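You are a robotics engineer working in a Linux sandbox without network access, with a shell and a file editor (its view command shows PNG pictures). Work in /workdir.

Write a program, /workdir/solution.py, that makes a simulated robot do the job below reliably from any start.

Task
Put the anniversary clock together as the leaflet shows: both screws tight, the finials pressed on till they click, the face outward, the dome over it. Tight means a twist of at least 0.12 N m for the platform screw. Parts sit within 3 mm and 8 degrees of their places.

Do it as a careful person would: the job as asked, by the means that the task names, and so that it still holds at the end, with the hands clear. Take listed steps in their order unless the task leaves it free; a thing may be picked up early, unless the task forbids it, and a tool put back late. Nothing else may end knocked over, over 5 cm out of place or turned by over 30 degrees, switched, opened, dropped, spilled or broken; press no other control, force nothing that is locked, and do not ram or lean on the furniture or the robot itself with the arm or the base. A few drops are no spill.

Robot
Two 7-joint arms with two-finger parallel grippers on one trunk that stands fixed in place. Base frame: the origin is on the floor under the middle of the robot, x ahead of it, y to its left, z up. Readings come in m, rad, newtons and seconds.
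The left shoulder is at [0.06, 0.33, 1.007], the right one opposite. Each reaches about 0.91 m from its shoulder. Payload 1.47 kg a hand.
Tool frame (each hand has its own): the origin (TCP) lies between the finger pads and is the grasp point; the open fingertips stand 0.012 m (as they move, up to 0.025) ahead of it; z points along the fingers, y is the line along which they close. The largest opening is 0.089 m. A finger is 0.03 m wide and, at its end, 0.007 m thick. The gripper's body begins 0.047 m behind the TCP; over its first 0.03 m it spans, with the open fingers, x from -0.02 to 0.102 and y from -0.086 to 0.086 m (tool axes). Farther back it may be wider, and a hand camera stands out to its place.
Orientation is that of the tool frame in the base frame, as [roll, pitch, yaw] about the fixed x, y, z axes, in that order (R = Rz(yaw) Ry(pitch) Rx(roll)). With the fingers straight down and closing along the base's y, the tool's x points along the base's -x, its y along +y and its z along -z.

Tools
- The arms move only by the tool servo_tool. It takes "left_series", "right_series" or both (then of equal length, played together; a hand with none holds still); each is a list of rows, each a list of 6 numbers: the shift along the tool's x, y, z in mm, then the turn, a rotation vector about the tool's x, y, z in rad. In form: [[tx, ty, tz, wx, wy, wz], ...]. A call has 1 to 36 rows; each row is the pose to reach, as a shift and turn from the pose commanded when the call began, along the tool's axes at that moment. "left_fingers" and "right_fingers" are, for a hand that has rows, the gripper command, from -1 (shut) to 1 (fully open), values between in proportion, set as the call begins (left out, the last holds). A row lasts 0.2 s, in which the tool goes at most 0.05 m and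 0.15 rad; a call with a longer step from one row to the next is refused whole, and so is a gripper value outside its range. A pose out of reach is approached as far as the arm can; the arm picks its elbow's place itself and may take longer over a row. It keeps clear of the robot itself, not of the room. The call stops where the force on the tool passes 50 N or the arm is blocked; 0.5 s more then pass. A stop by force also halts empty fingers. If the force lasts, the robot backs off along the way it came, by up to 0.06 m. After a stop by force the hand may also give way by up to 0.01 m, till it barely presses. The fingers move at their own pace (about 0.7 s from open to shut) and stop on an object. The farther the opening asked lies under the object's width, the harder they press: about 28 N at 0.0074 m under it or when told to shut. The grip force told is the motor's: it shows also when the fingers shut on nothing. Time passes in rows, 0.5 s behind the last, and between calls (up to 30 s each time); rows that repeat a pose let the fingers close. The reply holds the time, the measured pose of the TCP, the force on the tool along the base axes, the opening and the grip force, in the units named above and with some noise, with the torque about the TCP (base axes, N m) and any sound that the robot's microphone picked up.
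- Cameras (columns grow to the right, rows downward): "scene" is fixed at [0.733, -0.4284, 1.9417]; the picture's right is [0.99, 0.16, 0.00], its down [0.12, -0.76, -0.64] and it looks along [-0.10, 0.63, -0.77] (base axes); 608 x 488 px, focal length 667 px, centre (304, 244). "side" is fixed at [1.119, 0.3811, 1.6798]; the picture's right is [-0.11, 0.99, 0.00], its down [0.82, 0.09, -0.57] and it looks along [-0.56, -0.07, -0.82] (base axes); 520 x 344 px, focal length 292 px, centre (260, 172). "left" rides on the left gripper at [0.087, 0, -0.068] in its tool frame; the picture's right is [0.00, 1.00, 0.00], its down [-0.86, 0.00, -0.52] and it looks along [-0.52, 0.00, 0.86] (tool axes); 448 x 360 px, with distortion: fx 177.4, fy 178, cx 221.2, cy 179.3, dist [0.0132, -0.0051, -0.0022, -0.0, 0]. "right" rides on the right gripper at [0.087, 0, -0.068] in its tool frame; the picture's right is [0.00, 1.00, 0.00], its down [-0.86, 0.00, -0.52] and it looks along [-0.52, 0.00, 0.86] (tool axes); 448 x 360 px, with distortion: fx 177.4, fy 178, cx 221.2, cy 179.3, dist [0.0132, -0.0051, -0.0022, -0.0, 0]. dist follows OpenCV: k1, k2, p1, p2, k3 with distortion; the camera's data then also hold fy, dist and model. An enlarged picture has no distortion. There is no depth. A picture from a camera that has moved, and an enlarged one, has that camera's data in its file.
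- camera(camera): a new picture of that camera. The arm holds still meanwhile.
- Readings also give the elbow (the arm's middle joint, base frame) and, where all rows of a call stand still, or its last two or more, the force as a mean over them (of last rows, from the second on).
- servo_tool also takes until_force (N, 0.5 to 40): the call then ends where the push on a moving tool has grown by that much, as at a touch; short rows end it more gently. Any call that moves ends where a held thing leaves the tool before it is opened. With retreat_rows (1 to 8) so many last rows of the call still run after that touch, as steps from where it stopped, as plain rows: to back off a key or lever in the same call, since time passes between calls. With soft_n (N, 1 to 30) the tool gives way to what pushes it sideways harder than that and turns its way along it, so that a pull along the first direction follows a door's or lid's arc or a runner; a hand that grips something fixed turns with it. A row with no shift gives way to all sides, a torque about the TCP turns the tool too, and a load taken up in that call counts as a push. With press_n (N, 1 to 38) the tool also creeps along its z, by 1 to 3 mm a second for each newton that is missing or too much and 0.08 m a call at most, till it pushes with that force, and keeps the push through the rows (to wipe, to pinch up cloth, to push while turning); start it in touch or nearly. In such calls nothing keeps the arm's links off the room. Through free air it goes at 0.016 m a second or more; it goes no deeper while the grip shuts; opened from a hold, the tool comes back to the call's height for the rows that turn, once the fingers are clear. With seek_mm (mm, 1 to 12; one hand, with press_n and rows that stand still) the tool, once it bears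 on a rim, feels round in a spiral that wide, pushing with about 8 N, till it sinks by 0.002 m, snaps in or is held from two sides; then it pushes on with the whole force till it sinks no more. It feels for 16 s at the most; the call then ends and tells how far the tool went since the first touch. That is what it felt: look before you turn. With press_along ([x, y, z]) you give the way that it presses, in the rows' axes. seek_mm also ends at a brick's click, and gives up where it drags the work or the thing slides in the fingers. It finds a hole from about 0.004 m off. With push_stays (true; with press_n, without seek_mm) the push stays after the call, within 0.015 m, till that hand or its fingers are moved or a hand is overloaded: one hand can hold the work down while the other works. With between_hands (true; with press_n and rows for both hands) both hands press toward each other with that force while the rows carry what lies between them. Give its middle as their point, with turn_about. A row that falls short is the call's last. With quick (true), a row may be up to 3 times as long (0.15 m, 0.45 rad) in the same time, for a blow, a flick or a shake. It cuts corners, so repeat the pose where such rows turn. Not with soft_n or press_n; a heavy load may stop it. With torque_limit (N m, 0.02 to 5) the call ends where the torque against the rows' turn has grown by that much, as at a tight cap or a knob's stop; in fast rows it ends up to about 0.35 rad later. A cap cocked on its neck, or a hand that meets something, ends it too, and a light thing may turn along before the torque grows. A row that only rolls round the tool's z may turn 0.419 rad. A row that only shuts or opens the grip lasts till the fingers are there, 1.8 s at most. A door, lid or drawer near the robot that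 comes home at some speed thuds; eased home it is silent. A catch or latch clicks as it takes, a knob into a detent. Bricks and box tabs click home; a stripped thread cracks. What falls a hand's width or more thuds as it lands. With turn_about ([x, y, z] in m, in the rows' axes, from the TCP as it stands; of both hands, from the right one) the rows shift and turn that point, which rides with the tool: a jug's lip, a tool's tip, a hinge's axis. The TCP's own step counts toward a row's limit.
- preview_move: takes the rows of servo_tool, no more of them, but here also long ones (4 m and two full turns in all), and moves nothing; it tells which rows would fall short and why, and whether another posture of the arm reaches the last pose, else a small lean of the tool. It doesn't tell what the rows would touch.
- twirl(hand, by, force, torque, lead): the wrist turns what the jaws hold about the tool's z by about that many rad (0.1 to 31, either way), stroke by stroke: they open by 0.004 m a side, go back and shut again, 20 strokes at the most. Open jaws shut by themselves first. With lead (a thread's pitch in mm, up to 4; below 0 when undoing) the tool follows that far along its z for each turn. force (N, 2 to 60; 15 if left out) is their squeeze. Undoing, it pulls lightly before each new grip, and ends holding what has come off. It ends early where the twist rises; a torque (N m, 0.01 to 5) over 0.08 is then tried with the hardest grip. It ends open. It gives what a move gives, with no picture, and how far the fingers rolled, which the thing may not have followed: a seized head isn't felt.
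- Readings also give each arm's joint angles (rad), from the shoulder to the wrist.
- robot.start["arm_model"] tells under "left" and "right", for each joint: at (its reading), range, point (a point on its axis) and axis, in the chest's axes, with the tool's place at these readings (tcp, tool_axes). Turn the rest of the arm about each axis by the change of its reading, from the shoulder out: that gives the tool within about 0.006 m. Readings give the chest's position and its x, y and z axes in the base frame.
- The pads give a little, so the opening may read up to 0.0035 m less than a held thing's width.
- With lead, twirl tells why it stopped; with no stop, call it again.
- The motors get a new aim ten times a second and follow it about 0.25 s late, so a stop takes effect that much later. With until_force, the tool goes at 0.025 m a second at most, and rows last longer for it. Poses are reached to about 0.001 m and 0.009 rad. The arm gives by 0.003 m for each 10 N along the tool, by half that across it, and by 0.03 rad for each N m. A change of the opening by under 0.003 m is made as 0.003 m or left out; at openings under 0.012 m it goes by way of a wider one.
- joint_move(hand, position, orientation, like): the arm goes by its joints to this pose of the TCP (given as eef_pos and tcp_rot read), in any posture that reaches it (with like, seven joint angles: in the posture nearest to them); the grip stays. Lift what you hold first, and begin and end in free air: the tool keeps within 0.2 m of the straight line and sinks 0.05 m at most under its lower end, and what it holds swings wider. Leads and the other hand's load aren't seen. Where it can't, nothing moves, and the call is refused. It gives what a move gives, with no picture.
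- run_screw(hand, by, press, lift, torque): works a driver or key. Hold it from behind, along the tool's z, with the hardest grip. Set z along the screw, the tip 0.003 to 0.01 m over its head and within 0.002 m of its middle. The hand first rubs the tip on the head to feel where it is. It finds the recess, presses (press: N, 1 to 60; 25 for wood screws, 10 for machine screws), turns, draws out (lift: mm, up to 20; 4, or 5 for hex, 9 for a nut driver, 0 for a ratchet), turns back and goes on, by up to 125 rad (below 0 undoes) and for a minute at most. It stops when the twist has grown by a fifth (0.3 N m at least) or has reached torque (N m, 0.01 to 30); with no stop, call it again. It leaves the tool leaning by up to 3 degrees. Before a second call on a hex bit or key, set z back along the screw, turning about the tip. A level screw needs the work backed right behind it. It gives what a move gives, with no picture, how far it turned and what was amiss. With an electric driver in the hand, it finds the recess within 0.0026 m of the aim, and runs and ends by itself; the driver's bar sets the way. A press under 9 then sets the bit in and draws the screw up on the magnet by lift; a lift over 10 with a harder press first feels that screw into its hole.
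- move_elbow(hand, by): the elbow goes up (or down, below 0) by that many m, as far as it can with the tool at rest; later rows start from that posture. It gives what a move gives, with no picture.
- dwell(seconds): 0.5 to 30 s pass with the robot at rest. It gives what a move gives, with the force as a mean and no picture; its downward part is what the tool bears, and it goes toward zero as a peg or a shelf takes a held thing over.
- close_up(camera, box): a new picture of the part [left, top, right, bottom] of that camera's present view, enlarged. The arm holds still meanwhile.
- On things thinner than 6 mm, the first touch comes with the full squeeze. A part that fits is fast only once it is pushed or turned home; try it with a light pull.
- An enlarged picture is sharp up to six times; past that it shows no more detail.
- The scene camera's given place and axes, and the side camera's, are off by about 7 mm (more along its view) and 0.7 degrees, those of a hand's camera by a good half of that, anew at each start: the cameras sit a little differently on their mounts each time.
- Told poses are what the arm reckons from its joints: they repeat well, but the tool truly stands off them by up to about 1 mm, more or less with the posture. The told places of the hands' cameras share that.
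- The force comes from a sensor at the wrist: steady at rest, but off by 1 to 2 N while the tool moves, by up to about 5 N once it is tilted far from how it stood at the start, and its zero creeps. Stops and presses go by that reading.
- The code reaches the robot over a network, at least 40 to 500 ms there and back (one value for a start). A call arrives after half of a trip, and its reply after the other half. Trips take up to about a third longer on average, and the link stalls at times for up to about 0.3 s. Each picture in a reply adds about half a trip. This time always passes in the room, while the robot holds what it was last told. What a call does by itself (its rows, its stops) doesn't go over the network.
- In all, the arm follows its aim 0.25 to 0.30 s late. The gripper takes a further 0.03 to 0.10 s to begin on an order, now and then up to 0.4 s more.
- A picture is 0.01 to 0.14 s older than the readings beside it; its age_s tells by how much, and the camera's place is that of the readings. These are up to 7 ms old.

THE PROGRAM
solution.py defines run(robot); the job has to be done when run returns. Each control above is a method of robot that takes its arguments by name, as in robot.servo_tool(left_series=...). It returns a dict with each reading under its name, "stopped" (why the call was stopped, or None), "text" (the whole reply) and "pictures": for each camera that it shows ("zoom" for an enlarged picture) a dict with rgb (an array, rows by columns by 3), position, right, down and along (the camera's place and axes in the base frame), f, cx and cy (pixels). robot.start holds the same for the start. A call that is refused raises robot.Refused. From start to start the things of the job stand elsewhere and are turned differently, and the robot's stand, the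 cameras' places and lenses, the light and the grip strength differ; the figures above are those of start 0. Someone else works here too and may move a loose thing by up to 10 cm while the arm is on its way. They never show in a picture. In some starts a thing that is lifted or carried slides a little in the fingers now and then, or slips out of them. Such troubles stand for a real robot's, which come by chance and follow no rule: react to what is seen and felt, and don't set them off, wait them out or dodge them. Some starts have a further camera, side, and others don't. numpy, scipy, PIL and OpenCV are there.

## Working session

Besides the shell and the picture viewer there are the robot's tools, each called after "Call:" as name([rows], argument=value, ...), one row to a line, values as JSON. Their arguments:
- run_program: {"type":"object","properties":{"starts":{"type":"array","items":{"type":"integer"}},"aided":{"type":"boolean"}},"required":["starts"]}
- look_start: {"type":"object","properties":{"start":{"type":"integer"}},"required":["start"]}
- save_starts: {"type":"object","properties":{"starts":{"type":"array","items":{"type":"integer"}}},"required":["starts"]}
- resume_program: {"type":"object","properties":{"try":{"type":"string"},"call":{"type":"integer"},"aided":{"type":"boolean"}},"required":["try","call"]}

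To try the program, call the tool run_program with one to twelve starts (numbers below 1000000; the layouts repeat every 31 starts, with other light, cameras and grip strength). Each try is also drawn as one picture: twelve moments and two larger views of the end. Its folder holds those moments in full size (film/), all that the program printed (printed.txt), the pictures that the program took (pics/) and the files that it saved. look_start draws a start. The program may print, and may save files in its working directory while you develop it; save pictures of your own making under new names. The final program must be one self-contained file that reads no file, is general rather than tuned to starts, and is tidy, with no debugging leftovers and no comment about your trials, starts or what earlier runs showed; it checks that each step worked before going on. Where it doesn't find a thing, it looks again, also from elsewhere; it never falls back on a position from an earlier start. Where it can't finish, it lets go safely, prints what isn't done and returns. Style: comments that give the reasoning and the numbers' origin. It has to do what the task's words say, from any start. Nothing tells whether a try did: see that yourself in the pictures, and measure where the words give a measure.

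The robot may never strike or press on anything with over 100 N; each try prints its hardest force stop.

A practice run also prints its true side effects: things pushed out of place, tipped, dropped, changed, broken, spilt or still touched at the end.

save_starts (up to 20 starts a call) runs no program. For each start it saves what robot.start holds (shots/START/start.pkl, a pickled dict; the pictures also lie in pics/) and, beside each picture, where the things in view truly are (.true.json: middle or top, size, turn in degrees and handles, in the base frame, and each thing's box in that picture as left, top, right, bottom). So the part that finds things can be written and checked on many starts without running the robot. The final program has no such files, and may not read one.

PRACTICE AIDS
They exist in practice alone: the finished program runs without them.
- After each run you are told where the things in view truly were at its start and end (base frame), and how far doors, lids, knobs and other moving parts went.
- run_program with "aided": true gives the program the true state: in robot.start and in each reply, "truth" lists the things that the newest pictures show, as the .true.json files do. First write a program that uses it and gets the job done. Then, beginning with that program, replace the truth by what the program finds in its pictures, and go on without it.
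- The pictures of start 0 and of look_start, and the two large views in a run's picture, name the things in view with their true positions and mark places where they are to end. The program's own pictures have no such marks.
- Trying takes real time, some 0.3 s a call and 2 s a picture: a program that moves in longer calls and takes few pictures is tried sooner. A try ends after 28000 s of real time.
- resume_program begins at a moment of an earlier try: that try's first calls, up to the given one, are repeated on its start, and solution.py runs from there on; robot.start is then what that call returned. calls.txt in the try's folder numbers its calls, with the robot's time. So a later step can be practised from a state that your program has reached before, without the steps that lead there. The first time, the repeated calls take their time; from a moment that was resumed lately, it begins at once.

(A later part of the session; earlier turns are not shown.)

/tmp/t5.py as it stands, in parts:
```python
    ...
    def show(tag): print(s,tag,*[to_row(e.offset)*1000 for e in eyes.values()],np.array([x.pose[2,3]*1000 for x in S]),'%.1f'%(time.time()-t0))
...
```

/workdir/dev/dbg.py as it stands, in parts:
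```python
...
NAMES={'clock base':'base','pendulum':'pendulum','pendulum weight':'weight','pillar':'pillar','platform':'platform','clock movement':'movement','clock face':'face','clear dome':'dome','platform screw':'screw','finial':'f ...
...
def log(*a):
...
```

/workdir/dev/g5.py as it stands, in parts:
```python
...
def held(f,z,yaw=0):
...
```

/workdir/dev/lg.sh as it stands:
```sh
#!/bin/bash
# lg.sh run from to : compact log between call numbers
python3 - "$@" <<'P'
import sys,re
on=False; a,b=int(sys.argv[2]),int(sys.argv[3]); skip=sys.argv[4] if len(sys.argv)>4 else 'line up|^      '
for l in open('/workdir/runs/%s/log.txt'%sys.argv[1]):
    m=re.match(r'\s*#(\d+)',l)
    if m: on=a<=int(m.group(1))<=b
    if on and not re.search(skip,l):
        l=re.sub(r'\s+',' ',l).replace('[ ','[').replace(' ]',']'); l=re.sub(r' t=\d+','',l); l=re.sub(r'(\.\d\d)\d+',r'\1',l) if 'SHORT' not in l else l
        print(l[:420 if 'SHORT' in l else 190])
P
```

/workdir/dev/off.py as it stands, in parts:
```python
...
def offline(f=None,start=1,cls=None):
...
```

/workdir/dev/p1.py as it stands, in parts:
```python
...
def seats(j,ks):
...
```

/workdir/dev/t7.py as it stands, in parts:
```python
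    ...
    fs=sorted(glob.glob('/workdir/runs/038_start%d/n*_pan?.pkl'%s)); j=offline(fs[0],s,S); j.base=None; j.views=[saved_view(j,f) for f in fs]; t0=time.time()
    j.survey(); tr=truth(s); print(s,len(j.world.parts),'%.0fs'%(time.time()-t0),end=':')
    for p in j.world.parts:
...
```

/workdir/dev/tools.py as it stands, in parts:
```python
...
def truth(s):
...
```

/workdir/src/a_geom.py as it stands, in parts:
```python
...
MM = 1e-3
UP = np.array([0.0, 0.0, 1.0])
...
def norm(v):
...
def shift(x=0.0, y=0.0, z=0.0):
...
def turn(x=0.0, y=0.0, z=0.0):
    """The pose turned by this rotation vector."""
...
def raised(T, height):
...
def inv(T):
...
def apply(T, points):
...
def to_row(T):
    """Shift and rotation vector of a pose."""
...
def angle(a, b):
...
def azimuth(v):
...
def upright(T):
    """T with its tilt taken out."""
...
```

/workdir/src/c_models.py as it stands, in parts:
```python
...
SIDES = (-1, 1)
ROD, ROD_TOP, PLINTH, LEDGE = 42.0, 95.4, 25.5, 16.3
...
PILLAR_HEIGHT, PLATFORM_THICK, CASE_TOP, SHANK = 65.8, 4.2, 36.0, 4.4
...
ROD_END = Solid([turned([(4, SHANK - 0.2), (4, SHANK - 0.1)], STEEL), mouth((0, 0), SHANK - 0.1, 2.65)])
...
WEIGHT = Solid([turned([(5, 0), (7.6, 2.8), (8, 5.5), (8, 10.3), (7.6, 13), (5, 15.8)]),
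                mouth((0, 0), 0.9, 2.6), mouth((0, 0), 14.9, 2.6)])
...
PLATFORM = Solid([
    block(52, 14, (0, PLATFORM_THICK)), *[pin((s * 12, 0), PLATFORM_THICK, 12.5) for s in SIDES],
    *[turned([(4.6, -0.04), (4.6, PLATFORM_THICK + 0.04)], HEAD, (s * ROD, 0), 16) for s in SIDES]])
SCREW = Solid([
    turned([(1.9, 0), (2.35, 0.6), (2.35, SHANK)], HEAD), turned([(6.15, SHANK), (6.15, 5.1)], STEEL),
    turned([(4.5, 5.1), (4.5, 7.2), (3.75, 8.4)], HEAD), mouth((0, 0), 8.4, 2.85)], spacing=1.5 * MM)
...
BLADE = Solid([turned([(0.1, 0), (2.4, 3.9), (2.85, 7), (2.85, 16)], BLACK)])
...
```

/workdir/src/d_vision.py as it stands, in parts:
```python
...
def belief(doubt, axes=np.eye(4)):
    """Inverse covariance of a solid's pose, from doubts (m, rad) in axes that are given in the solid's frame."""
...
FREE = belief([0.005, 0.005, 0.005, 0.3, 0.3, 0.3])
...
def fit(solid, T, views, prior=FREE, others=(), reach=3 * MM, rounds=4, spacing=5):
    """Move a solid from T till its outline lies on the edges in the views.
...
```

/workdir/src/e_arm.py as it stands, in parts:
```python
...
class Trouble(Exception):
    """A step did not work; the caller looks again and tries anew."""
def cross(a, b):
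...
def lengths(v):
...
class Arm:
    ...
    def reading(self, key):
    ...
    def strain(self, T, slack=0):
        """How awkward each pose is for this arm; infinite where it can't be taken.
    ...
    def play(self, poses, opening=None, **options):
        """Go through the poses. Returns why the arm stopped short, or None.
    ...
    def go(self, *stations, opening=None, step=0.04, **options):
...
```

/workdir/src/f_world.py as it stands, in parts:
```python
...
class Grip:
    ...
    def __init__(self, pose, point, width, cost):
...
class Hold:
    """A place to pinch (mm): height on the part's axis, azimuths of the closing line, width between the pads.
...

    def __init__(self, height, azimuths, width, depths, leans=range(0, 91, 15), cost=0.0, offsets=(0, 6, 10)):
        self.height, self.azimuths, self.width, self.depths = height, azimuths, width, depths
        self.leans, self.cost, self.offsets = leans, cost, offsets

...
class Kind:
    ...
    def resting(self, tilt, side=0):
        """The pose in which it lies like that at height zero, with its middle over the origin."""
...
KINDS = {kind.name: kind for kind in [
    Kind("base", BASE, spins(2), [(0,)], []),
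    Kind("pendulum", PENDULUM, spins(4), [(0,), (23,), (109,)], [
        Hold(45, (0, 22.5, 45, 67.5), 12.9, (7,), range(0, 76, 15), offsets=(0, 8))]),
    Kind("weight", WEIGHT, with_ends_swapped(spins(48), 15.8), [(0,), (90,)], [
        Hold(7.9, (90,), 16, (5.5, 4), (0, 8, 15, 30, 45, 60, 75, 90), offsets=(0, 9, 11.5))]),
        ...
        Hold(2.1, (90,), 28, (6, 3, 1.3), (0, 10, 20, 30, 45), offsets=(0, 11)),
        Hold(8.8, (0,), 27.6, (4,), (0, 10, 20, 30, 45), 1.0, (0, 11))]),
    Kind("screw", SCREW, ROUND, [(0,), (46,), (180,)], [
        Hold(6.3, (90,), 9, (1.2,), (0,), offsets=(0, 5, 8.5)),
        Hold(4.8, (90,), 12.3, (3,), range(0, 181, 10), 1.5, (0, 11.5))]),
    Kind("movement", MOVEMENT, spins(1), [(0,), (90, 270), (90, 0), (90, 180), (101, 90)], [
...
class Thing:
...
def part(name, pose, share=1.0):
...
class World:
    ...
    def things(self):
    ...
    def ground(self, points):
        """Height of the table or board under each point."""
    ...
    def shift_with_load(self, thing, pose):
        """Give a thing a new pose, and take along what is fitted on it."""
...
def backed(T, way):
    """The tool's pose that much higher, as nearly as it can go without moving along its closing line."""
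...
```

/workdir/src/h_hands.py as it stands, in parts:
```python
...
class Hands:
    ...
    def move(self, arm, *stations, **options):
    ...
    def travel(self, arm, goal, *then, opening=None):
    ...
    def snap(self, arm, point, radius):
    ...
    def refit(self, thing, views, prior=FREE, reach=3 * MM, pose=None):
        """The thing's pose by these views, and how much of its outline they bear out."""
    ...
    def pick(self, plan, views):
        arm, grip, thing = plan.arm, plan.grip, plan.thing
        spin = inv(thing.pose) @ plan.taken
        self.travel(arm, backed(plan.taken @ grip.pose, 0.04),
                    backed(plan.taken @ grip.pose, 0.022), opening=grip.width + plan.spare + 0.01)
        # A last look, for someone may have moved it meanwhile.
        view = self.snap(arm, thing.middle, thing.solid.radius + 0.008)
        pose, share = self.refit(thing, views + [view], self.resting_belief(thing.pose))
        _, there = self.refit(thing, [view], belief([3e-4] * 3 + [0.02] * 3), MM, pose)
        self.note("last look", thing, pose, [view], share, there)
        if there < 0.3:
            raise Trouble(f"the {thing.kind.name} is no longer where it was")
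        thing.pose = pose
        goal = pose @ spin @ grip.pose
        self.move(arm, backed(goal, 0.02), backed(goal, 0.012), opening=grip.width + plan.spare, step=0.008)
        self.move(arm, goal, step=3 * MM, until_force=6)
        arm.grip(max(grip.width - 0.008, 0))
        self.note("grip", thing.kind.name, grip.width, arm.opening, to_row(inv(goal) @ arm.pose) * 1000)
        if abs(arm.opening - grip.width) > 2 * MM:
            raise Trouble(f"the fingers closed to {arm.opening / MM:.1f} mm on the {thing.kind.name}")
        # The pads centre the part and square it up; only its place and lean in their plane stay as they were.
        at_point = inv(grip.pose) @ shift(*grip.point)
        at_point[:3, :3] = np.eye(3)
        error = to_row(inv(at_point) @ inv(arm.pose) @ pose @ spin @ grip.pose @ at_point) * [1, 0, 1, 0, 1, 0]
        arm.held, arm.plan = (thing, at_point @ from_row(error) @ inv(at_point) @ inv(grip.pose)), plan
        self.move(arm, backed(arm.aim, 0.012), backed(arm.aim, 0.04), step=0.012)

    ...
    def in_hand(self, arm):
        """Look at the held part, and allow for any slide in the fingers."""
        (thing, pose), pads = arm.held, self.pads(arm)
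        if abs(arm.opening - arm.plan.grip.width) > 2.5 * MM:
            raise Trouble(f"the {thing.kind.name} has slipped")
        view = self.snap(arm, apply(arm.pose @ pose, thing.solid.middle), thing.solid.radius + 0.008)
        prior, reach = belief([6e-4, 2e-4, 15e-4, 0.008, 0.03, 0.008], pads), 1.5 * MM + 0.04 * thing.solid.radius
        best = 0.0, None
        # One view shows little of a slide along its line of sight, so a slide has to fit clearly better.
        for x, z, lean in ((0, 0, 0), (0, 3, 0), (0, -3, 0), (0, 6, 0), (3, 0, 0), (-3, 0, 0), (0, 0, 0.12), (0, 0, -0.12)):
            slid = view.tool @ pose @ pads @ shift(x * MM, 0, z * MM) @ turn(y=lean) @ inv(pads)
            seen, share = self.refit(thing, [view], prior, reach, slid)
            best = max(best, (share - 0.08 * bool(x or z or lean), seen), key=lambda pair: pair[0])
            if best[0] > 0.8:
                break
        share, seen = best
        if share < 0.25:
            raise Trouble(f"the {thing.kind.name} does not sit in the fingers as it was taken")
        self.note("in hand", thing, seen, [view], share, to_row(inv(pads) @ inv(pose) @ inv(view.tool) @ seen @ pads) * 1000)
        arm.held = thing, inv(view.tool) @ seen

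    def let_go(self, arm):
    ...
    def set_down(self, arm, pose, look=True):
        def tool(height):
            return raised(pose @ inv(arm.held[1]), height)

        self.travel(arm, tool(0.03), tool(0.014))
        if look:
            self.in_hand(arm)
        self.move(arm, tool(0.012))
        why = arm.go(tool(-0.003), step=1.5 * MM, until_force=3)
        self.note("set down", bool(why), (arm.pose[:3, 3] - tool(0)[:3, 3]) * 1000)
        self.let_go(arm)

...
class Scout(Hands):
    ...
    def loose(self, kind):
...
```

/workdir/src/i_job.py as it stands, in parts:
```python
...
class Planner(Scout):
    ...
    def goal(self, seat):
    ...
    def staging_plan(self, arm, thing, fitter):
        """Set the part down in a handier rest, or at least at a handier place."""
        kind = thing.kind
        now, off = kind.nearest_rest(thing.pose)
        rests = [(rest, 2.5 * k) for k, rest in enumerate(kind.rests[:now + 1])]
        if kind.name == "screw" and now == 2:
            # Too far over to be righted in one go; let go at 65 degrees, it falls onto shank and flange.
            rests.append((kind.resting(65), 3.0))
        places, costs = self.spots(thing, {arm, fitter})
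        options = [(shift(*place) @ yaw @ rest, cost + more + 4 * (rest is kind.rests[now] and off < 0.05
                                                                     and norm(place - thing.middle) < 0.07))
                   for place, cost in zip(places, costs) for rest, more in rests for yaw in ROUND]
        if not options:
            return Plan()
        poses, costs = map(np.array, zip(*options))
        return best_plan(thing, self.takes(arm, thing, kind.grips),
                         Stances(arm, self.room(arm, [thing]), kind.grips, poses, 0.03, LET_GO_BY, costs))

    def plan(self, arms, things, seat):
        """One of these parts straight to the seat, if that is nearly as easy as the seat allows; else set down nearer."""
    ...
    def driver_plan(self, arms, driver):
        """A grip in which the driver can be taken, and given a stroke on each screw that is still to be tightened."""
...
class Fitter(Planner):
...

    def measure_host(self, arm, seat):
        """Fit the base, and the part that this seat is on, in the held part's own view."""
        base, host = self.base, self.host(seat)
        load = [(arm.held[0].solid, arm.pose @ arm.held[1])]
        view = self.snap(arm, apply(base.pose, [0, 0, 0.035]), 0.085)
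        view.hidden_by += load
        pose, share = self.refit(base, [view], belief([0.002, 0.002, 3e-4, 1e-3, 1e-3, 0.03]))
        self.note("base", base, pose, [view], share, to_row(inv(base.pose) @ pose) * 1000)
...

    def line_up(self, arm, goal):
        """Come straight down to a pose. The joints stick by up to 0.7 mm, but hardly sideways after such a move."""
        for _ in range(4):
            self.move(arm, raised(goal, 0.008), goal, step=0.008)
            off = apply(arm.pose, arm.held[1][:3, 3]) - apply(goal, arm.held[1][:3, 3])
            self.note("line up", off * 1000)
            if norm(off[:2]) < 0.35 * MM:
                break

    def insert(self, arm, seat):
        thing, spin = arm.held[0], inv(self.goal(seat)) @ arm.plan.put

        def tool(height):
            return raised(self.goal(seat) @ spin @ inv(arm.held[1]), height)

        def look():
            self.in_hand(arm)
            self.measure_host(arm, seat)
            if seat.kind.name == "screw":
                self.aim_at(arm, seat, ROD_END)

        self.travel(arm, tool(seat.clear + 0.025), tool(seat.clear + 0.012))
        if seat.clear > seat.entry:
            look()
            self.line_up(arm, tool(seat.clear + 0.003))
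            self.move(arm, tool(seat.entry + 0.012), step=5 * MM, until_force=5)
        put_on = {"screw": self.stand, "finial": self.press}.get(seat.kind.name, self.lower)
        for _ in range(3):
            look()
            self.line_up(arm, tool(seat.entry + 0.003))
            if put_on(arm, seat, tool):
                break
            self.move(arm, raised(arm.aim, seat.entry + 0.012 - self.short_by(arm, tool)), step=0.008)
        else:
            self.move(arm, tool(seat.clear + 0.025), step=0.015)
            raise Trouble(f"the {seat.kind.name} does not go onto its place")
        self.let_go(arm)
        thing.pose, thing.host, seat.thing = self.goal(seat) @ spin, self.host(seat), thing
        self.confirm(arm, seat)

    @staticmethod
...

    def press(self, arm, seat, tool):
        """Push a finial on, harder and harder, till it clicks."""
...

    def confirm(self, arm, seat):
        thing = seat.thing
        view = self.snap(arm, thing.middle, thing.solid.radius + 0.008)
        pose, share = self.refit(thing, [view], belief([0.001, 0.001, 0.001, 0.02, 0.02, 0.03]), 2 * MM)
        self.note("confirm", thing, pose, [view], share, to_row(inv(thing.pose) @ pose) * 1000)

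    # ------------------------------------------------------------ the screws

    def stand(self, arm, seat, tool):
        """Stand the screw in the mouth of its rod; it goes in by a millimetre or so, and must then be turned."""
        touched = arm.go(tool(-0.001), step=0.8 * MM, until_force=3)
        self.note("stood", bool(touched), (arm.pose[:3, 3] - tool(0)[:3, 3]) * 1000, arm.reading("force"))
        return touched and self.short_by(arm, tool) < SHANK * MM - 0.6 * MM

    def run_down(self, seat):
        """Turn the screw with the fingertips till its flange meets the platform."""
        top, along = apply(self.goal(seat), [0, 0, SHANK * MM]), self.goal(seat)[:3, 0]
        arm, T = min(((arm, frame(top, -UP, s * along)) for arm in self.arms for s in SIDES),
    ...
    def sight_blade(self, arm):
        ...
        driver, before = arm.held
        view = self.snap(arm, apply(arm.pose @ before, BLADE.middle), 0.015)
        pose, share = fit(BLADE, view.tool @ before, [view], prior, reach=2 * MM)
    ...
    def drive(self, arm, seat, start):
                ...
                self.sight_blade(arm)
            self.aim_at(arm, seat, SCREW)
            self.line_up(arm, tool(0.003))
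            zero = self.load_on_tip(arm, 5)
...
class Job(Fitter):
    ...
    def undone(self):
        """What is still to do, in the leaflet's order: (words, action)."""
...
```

View /tmp/a.png

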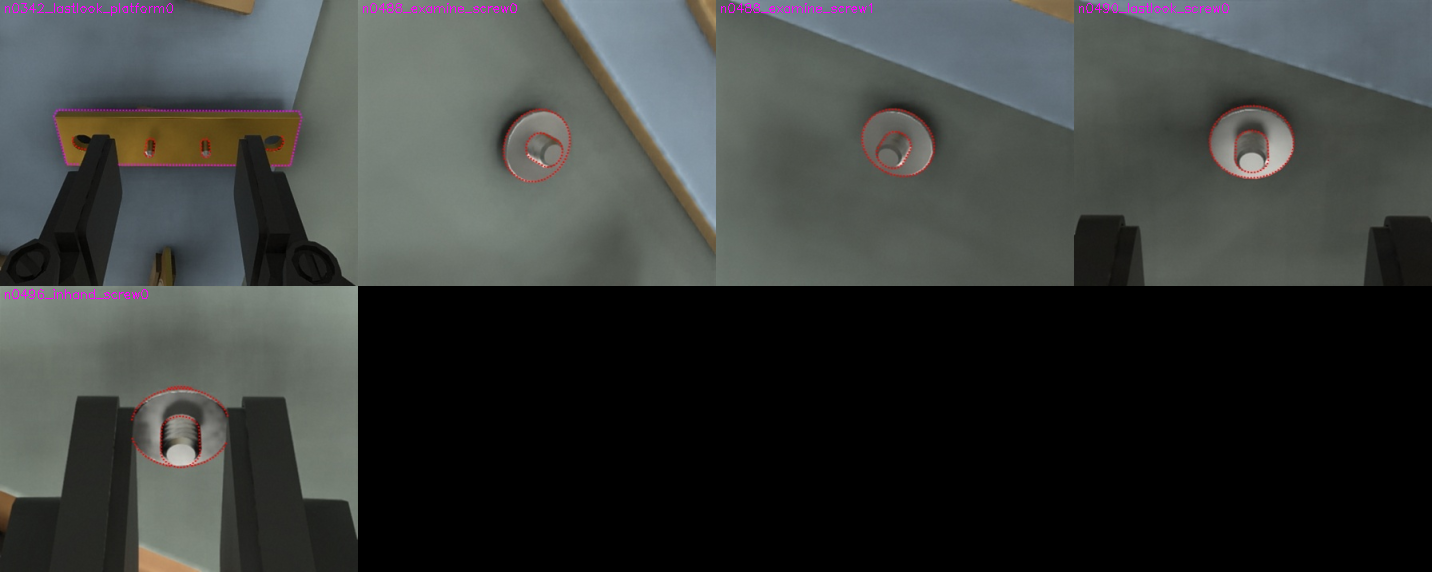

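```bash
cd /workdir
python - <<'E'
def sub(f,a,b):
    s=open(f).read(); assert s.count(a)==1,(f,a,s.count(a)); open(f,'w').write(s.replace(a,b))
def between(f,a,b,new):
    s=open(f).read(); i=s.index(a); k=s.index(b,i); open(f,'w').write(s[:i]+new+s[k:])
H='src/h_hands.py'; J='src/i_job.py'; F='src/f_world.py'
between(H,'        prior, reach = belief([6e-4, 2e-4, 15e-4','        if share < 0.25:','''        held, reach = view.tool @ pose, 1.5 * MM + 0.03 * thing.solid.radius
        seen, share = self.refit(thing, [view], belief([4e-4, 2e-4, 8e-4, 0.005, 0.01, 0.005], pads), reach, held)
        if share < 0.55:
            # It may have slid down or swung. One view shows little of that, so it has to fit clearly better.
            prior = belief([8e-4, 2e-4, 15e-4, 0.008, 0.04, 0.008], pads)
            slid = max((self.refit(thing, [view], prior, reach, backed(held @ pads, -drop * MM) @ turn(y=lean) @ inv(pads))
                        for drop in (0, 3, 6, 9) for lean in (0, 0.12, -0.12)), key=lambda fitted: fitted[1])
            if slid[1] > share + 0.18:
                seen, share = slid
''')
sub(H,'''        self.move(arm, goal, step=3 * MM, until_force=6)
''','''        if arm.go(goal, step=2 * MM, until_force=4) and norm(arm.pose[:3, 3] - goal[:3, 3]) > 2 * MM:
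            raise Trouble(f"the fingers met something on their way to the {thing.kind.name}")
''')
sub(H,'''        why = arm.go(tool(-0.003), step=1.5 * MM, until_force=3)
''','''        lowest = apply(pose, arm.held[0].solid.points)
        aloft = (lowest[:, 2] - self.world.ground(lowest)).min() > 0.008 and arm.held[0].solid is SCREW
        why = arm.go(tool(0 if aloft else -0.003), step=1.5 * MM, until_force=3)
''')
sub(F,"Hold(8.8, (0,), 27.6, (4,), (0, 10, 20, 30, 45), 1.0, (0, 11))","Hold(8.8, (0,), 27.6, (4,), (0, 10, 20, 30, 45), 5.0, (0, 11))")
sub(F,'''        Hold(4.8, (90,), 12.3, (3,), range(0, 181, 10), 1.5, (0, 11.5))]),''','''        Hold(4.8, (90,), 12.3, (3,), range(0, 91, 10), 1.5, (0, 11.5)),
        Hold(1.2, (90,), 4.7, (2.2,), (116, 120, 125, 135, 150, 180), 0.0, (0, 12.5), 12.3)]),''')
between(J,'''        if kind.name == "screw" and now == 2:''','        places, costs = self.spots','''        if kind.name == "screw" and now == 2:
            # On its head, it is too far over to be righted in one go. Its weight lies a little to the head's side of
            # the flange, so if it is let go just over the top at under 80 degrees, it falls onto shank and flange.
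            rests = rests[2:] + [(raised(kind.resting(tilt), height * MM), tilt / 25 + height / 12 - 3)
                                 for tilt in (64, 70, 76) for height in (14, 20, 26, 32)]
''')
sub(J,'''(rest is kind.rests[now] and off < 0.05
''','''(rest is kind.rests[now] and off < 0.1
''')
# a hold may need the fingers to pass something wider on the way
sub(F,'''    def __init__(self, height, azimuths, width, depths, leans=range(0, 91, 15), cost=0.0, offsets=(0, 6, 10)):''','''    def __init__(self, height, azimuths, width, depths, leans=range(0, 91, 15), cost=0.0, offsets=(0, 6, 10)):''')
sub(F,"0.0, (0, 12.5), 12.3)","0.0, (0, 12.5))")
between(J,'    def measure_host(self, arm, seat):','    def line_up(self','''    def glimpse(self, arm, point, radius):
        view = self.snap(arm, point, radius)
        view.hidden_by += [(thing.solid, view.tool @ pose) for thing, pose in filter(None, [arm.held])]
        return view

    def measure_host(self, arm, seat):
        """Fit the base, and the part that this seat is on, in the held part's own view."""
        base, host = self.base, self.host(seat)
        view = self.glimpse(arm, apply(base.pose, [0, 0, 0.035]), 0.085)
        # Only its rods tell how the round base is turned, and the pillars hide them.
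        bare = not any(other.thing for other in self.seats if other.kind.name == "pillar")
        pose, share = self.refit(base, [view], belief([0.002, 0.002, 2e-4, 1e-3, 1e-3, 0.02 if bare else 0.002]))
        self.note("base", base, pose, [view], share, to_row(inv(base.pose) @ pose) * 1000)
        if share < 0.3:
            raise Trouble("the base is not where it was")
        self.world.shift_with_load(base, pose)
        if host is not base:
            view = self.glimpse(arm, apply(host.pose, host.solid.middle * [1, 1, 0.7]), host.solid.radius * 0.85)
            pose, share = self.refit(host, [view], belief([6e-4, 6e-4, 2e-4, 0.003, 0.003, 0.06]), 2.5 * MM)
            self.note("host", host, pose, [view], share, to_row(inv(host.pose) @ pose) * 1000)
            if share < 0.25:
                raise Trouble(f"the {host.kind.name} is not where it was")
            self.world.shift_with_load(host, pose)

    def sight_rod(self, arm, seat):
        """By how much a rod's end, or the screw in it, is off its believed place; None if it doesn't show."""
        solid, guess = SCREW if seat.snug else ROD_END, self.goal(seat)
        view = self.glimpse(arm, apply(guess, solid.middle), 0.015)
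        prior = belief([0.002, 0.002, 1e-5, 1e-4, 1e-4, 1e-4])
        pose, share = max((fit(solid, shift(x, y) @ guess, [view], prior, reach=1.5 * MM)
                           for x in (0, -0.002, 0.002) for y in (0, -0.002, 0.002)), key=lambda fitted: fitted[1])
        self.note("rod", Thing(solid, guess), pose, [view], share, (pose - guess)[:3, 3] * 1000)
        return (pose - guess)[:3, 3] if share > 0.4 else None

    def aim_at(self, arm, seats):
        """Correct the clock's place by a close look at one rod, and its turn too by a look at both."""
        offs = [self.sight_rod(arm, seat) for seat in seats]
        if any(off is None for off in offs):
            raise Trouble("a rod's end is not where it was")
        across = (self.goal(seats[-1]) - self.goal(seats[0]))[:3, 3]
        yaw = np.cross(across, offs[-1] - offs[0])[2] / (2 * ROD * MM) ** 2
        self.world.shift_with_load(self.base, shift(*np.mean(offs, axis=0)) @ self.base.pose @ turn(z=yaw))

''')
between(J,'    def line_up(self','    def press(self','''    def line_up(self, arm, goal):
        """Come straight down to a pose. The joints stick by up to 0.7 mm, but hardly sideways after such a move."""
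        thing, pose = arm.held
        ends = apply(pose, [(s * ROD * MM * (thing.solid is PLATFORM), 0, 0) for s in SIDES])
        for patience in (0.25, 0.3, 0.35, 0.45, 0.6):
            self.move(arm, raised(goal, 0.008), goal, step=0.008)
            off = apply(arm.pose, ends) - apply(goal, ends)
            self.note("line up", off[0] * 1000)
            if lengths(off[:, :2]).max() < patience * MM:
                break

    def insert(self, arm, seat):
        thing, name, spin = arm.held[0], seat.kind.name, inv(self.goal(seat)) @ arm.plan.put

        def tool(height):
            return raised(self.goal(seat) @ spin @ inv(arm.held[1]), height)

        def look():
            self.in_hand(arm)
            self.measure_host(arm, seat)
            if name == "screw":
                self.aim_at(arm, [seat])
            elif name == "platform":    # it hides the rods from right over them
                self.move(arm, min((tool(0.025) @ shift(y=s * 0.05) for s in SIDES), key=lambda T: arm.strain(T, 1)))
                self.aim_at(arm, self.screws)

        self.travel(arm, tool(seat.clear + 0.025), tool(seat.clear + 0.012))
        if seat.clear > seat.entry:
            look()
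            self.line_up(arm, tool(seat.clear + 0.003))
            self.move(arm, tool(seat.entry + 0.012), step=5 * MM, until_force=5)
        for _ in range(3):
            look()
            self.line_up(arm, tool(seat.entry + 0.003))
            if {"screw": self.stand, "finial": self.press}.get(name, self.lower)(arm, seat, tool):
                break
            self.move(arm, raised(arm.aim, seat.entry + 0.012 - self.short_by(arm, tool)), step=0.008)
        else:
            self.move(arm, tool(seat.clear + 0.025), step=0.015)
            raise Trouble(f"the {name} does not go onto its place")
        self.let_go(arm)
        thing.pose, thing.host, seat.thing = self.goal(seat) @ spin, self.host(seat), thing
        if name != "screw":
            self.confirm(arm, seat)

    @staticmethod
    def short_by(arm, tool):
        return arm.pose[2, 3] - tool(0)[2, 3]

    def lower(self, arm, seat, tool):
        """Down onto the seat: gently, then firmly enough for a chamfer to guide the part, then feeling round.

        A part that is well on its pin or in its socket counts as put on: let go, it finds its own way down,
        while lifting it again would pull out what it is stuck on.
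        """
        well_on, touched = max(seat.entry - 0.004, 1.5 * MM), False
        for force in (4, 9):
            poses = [arm.aim]
            for height, step in ((seat.entry - 0.004, 1.2 * MM), (0.002, 5 * MM), (-0.004 - 0.0003 * force, MM)):
                if height < self.short_by(arm, tool) - MM:
                    poses += arm.between(poses[-1], tool(height), step)
            touched = bool(arm.play(poses[1:], until_force=force)) or touched
            self.note("lowered", touched, (arm.pose[:3, 3] - tool(0)[:3, 3]) * 1000, arm.reading("force"))
            # After a touch the arm gives way a little, so a seated part reads up to 1.5 mm high.
            if self.short_by(arm, tool) < min(well_on, 2.2 * MM):
                return touched
            if seat.kind.name == "platform":    # a firm push on one end would only tilt it between the pads
                break
        if self.short_by(arm, tool) > well_on:
            why = arm.play([arm.aim] * 2, press_n=8, seek_mm=2, press_along=[float(v) for v in -arm.pose[2, :3]])
            self.note("sought", why, (arm.pose[:3, 3] - tool(0)[:3, 3]) * 1000, arm.reading("force"))
        return self.short_by(arm, tool) < well_on

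''')
between(J,'    def confirm(self','    # ------------------------------------------------------------ the screws','''    def confirm(self, arm, seat):
        """See that the part has come to sit in its place; if not, it counts as loose again."""
        thing, views = seat.thing, []
        for prior in (belief([0.001, 0.001, 0.001, 0.02, 0.02, 0.03]), FREE, FREE):
            views.append(self.look(arm, thing.middle, thing.solid.radius, views) if views
                         else self.snap(arm, thing.middle, thing.solid.radius + 0.008))
            pose, share = self.refit(thing, views, prior, 2 * MM)
            off, tilt = norm(apply(pose, thing.solid.middle) - thing.middle), angle(pose[:3, 2], thing.pose[:3, 2])
            self.note("confirm", thing, pose, views[-1:], share, to_row(inv(thing.pose) @ pose) * 1000)
            if share > 0.4 and off < 2.2 * MM and (tilt < 0.06 or thing.solid is WEIGHT) and (
                    thing.solid is not PLATFORM or all(self.sight_rod(arm, screw) is not None for screw in self.screws)):
                return
        thing.pose, thing.host, seat.thing = pose, None, None
        if share < 0.4:
            raise Trouble(f"the {seat.kind.name} has not stayed in its place")

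''')
sub(J,'            self.aim_at(arm, seat, SCREW)\n','            self.aim_at(arm, [seat])\n')
sub(J,"        view = self.snap(arm, apply(arm.pose @ before, BLADE.middle), 0.015)","        view = self.snap(arm, apply(arm.pose @ before, BLADE.middle), 0.015)")
sub(J,"        return touched and self.short_by(arm, tool) < SHANK * MM - 0.6 * MM","        return touched and self.short_by(arm, tool) < SHANK * MM + 1.2 * MM")
E
cat > dev/t8.py <<'E'
# offline planning over saved survey states
exec(open('/workdir/dev/off.py').read()); VERBOSE=0
class P(Dev):
    def note(j,*a): pass
def sim(j,skip=()):
    out=[]
    for words,act in iter(lambda:next(j.undone(),None),None):
        out.append(words)
        if out.count(words)>4: print(' LOOP',words,end=''); return
        if 'run down' in words: act.args[0].snug=True; continue
        if 'tighten' in words:
            p=j.driver_plan(j.arms,j.loose(KINDS['screwdriver'])[0]); print(' drv %s%.1f'%(p.arm and p.arm.name[0],p.cost),end='')
            for s in j.screws: s.tight=True
            continue
        seat=act.args[0]; things=j.loose(seat.kind)
        if not things: print(' NONE',words,end=''); seat.thing=part(seat.kind.name,j.goal(seat)); continue
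        p=j.plan(j.arms,things,seat); tilt=lambda T:np.degrees(angle(T[:3,2],UP))
        if not p.arm: print(' **NO %s %s t%.0f**'%(seat.kind.name,(things[0].middle*1000).round(),tilt(things[0].pose)),end=''); p.thing=things[0]; p.put=j.goal(seat); p.seat=seat
        elif p.cost>3 or not p.seat: print(' %s %s%.1f%s'%(seat.kind.name[:4],p.arm.name[0],p.cost,'' if p.seat else '(t%.0f>%.0f h%.0f)'%(tilt(p.thing.pose),tilt(p.put),1000*(apply(p.put,p.thing.solid.points)[:,2].min()-j.world.ground(p.put[:3,3])))),end='')
        p.thing.pose=p.put
        if p.seat: p.thing.host=j.host(seat); seat.thing=p.thing
        elif seat.kind.name=='screw' and 55<tilt(p.put)<85:
            m=p.thing.middle; p.thing.pose=shift(m[0],m[1],j.world.ground(m))@turn(z=azimuth(-p.put[:3,2]))@seat.kind.rests[1]
def with_truth_rest(j,s):
    for p in j.world.parts:
        x=min([x for x in truth(s) if NAMES.get(x['name'])==p.kind.name],key=lambda x:norm(p.middle-x['centre']),default=None)
        if not x or norm(p.middle-x['centre'])>.015: continue
        if p.kind.name=='screw' and x['tilt'] in(0,180): p.pose=shift(*x['centre'][:2],j.world.ground(x['centre']))@p.kind.rests[2*bool(x['tilt'])]
        elif x['tilt']==0: p.pose=upright(p.pose); p.pose=shift(*(np.array(x['centre'])-p.middle)*[0,0,1])@p.pose if p.kind.name in('face','platform') else p.pose
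if __name__=='__main__':
  for s in map(int,sys.argv[1:]):
    j=offline('/workdir/dev/states/%d.pkl'%s,s,P); with_truth_rest(j,s); t0=time.time(); print(s,end=':'); sim(j); print('  %.0fs'%(time.time()-t0),flush=True)
E
mkdir -p dev/states; sed -i "s#^    j.survey(); tr=truth(s)#    j.survey(); j.base=j.world.parts[0]; j.robot.n=0; pickle.dump(Noting.state(j),open('/workdir/dev/states/%d.pkl'%s,'wb')); tr=truth(s)#" dev/t7.py
(python dev/t7.py 0 1 2 5 6 8 > /tmp/o1 2>&1 &  python dev/t7.py 9 11 12 13 15 16 > /tmp/o2 2>&1; wait); grep -c MISSING /tmp/o1 /tmp/o2
python - <<'E'
exec(open('/workdir/dev/tools.py').read())
print([(s,[x['tilt'] for x in truth(s) if 'screw' in x['name'] and 'driver' not in x['name']]) for s in range(20)])
E
(python dev/t8.py 0 1 2 5 6 8 > /tmp/o1 2>&1 &  python dev/t8.py 9 11 12 13 15 16 > /tmp/o2 2>&1; wait); cat /tmp/o1 /tmp/o2
```

```text
/tmp/o1:6
/tmp/o2:6
[(0, [180]), (1, [0, 0]), (2, [0, 180]), (3, [0, 46]), (4, [0]), (5, [0, 0]), (6, [0]), (7, [0, 45]), (8, [180, 0]), (9, [180, 0]), (10, [20, 0]), (11, [180]), (12, [0, 0]), (13, []), (14, [0, 0]), (15, [46]), (16, [0]), (17, [180, 46]), (18, [0, 0]), (19, [0, 180])]
0: plat l5.5 scre l3.5 scre l7.8(t180>180 h0) scre l7.1(t180>180 h0) scre l7.0(t180>180 h0) scre l7.0(t180>180 h0) LOOP fit the screw (part 10)  36s
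1: plat l6.2 drv r3.8 **NO finial [ 869. -169.  746.] t91** **NO finial [ 801. -317.  754.] t90**  49s
2: scre l7.6(t180>180 h0) scre l7.1(t180>180 h0) scre r7.0(t180>180 h0) scre r7.0(t180>180 h0) LOOP fit the screw (part 10)  45s
5: plat l4.2 scre r1.5(t0>0 h0) scre r3.2(t0>0 h0) drv l2.2 fini r6.4(t90>90 h0) **NO finial [ 749. -285.  754.] t90**  48s
6: scre l3.9 drv l1.4 **NO finial [ 828. -185.  746.] t91** **NO finial [ 682. -268.  753.] t90**  40s
8: plat l5.1 scre r7.3(t180>180 h0) scre l7.2(t180>180 h0) scre l7.0(t180>180 h0) scre l7.0(t180>180 h0) LOOP fit the screw (part 10)  45s
9: weig l4.0(t89>90 h0) weig l3.6(t90>90 h0) weig l3.6(t90>90 h0) weig l3.6(t90>90 h0) LOOP fit the weight (part 5)  66s
11: weig l4.0(t89>90 h0) weig l3.7(t90>90 h0) weig l3.6(t90>90 h0) weig l3.7(t90>90 h0) LOOP fit the weight (part 5)  72s
12: scre r1.6(t0>0 h0) drv l2.3 fini r3.9 **NO finial [ 673. -240.  754.] t90**  47s
13: plat l6.1 **NO screw [622. 271. 752.] t44** scre l3.3 drv Noneinf fini l6.7(t91>90 h0) **NO finial [871. 310. 746.] t91**  37s
15: **NO platform [744. 411. 757.] t154** drv r1.4  41s
16: scre r2.1(t0>0 h0) scre r6.4(t46>46 h0) drv r1.4 **NO finial [ 848. -217.  745.] t90** **NO finial [ 641. -252.  753.] t90**  41s
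```

```bash
cd /workdir && wc -l src/*.py dev/*.py
```

```text
    99 src/a_geom.py
    87 src/b_solid.py
   177 src/c_models.py
   234 src/d_vision.py
   153 src/e_arm.py
   355 src/f_world.py
   270 src/g_find.py
   391 src/h_hands.py
   465 src/i_job.py
     7 dev/build.py
    81 dev/dbg.py
     8 dev/e1.py
    33 dev/e2.py
     7 dev/e3.py
     8 dev/fv.py
    17 dev/g1.py
    15 dev/g10.py
    17 dev/g2.py
    39 dev/g3.py
    12 dev/g4.py
    45 dev/g5.py
    23 dev/g6.py
    12 dev/g7.py
    23 dev/g8.py
    32 dev/g9.py
    11 dev/mont.py
    26 dev/off.py
    43 dev/p1.py
    17 dev/rect.py
    34 dev/t6.py
    20 dev/t7.py
    32 dev/t8.py
    86 dev/tools.py
    74 dev/x0.py
  2953 total
```

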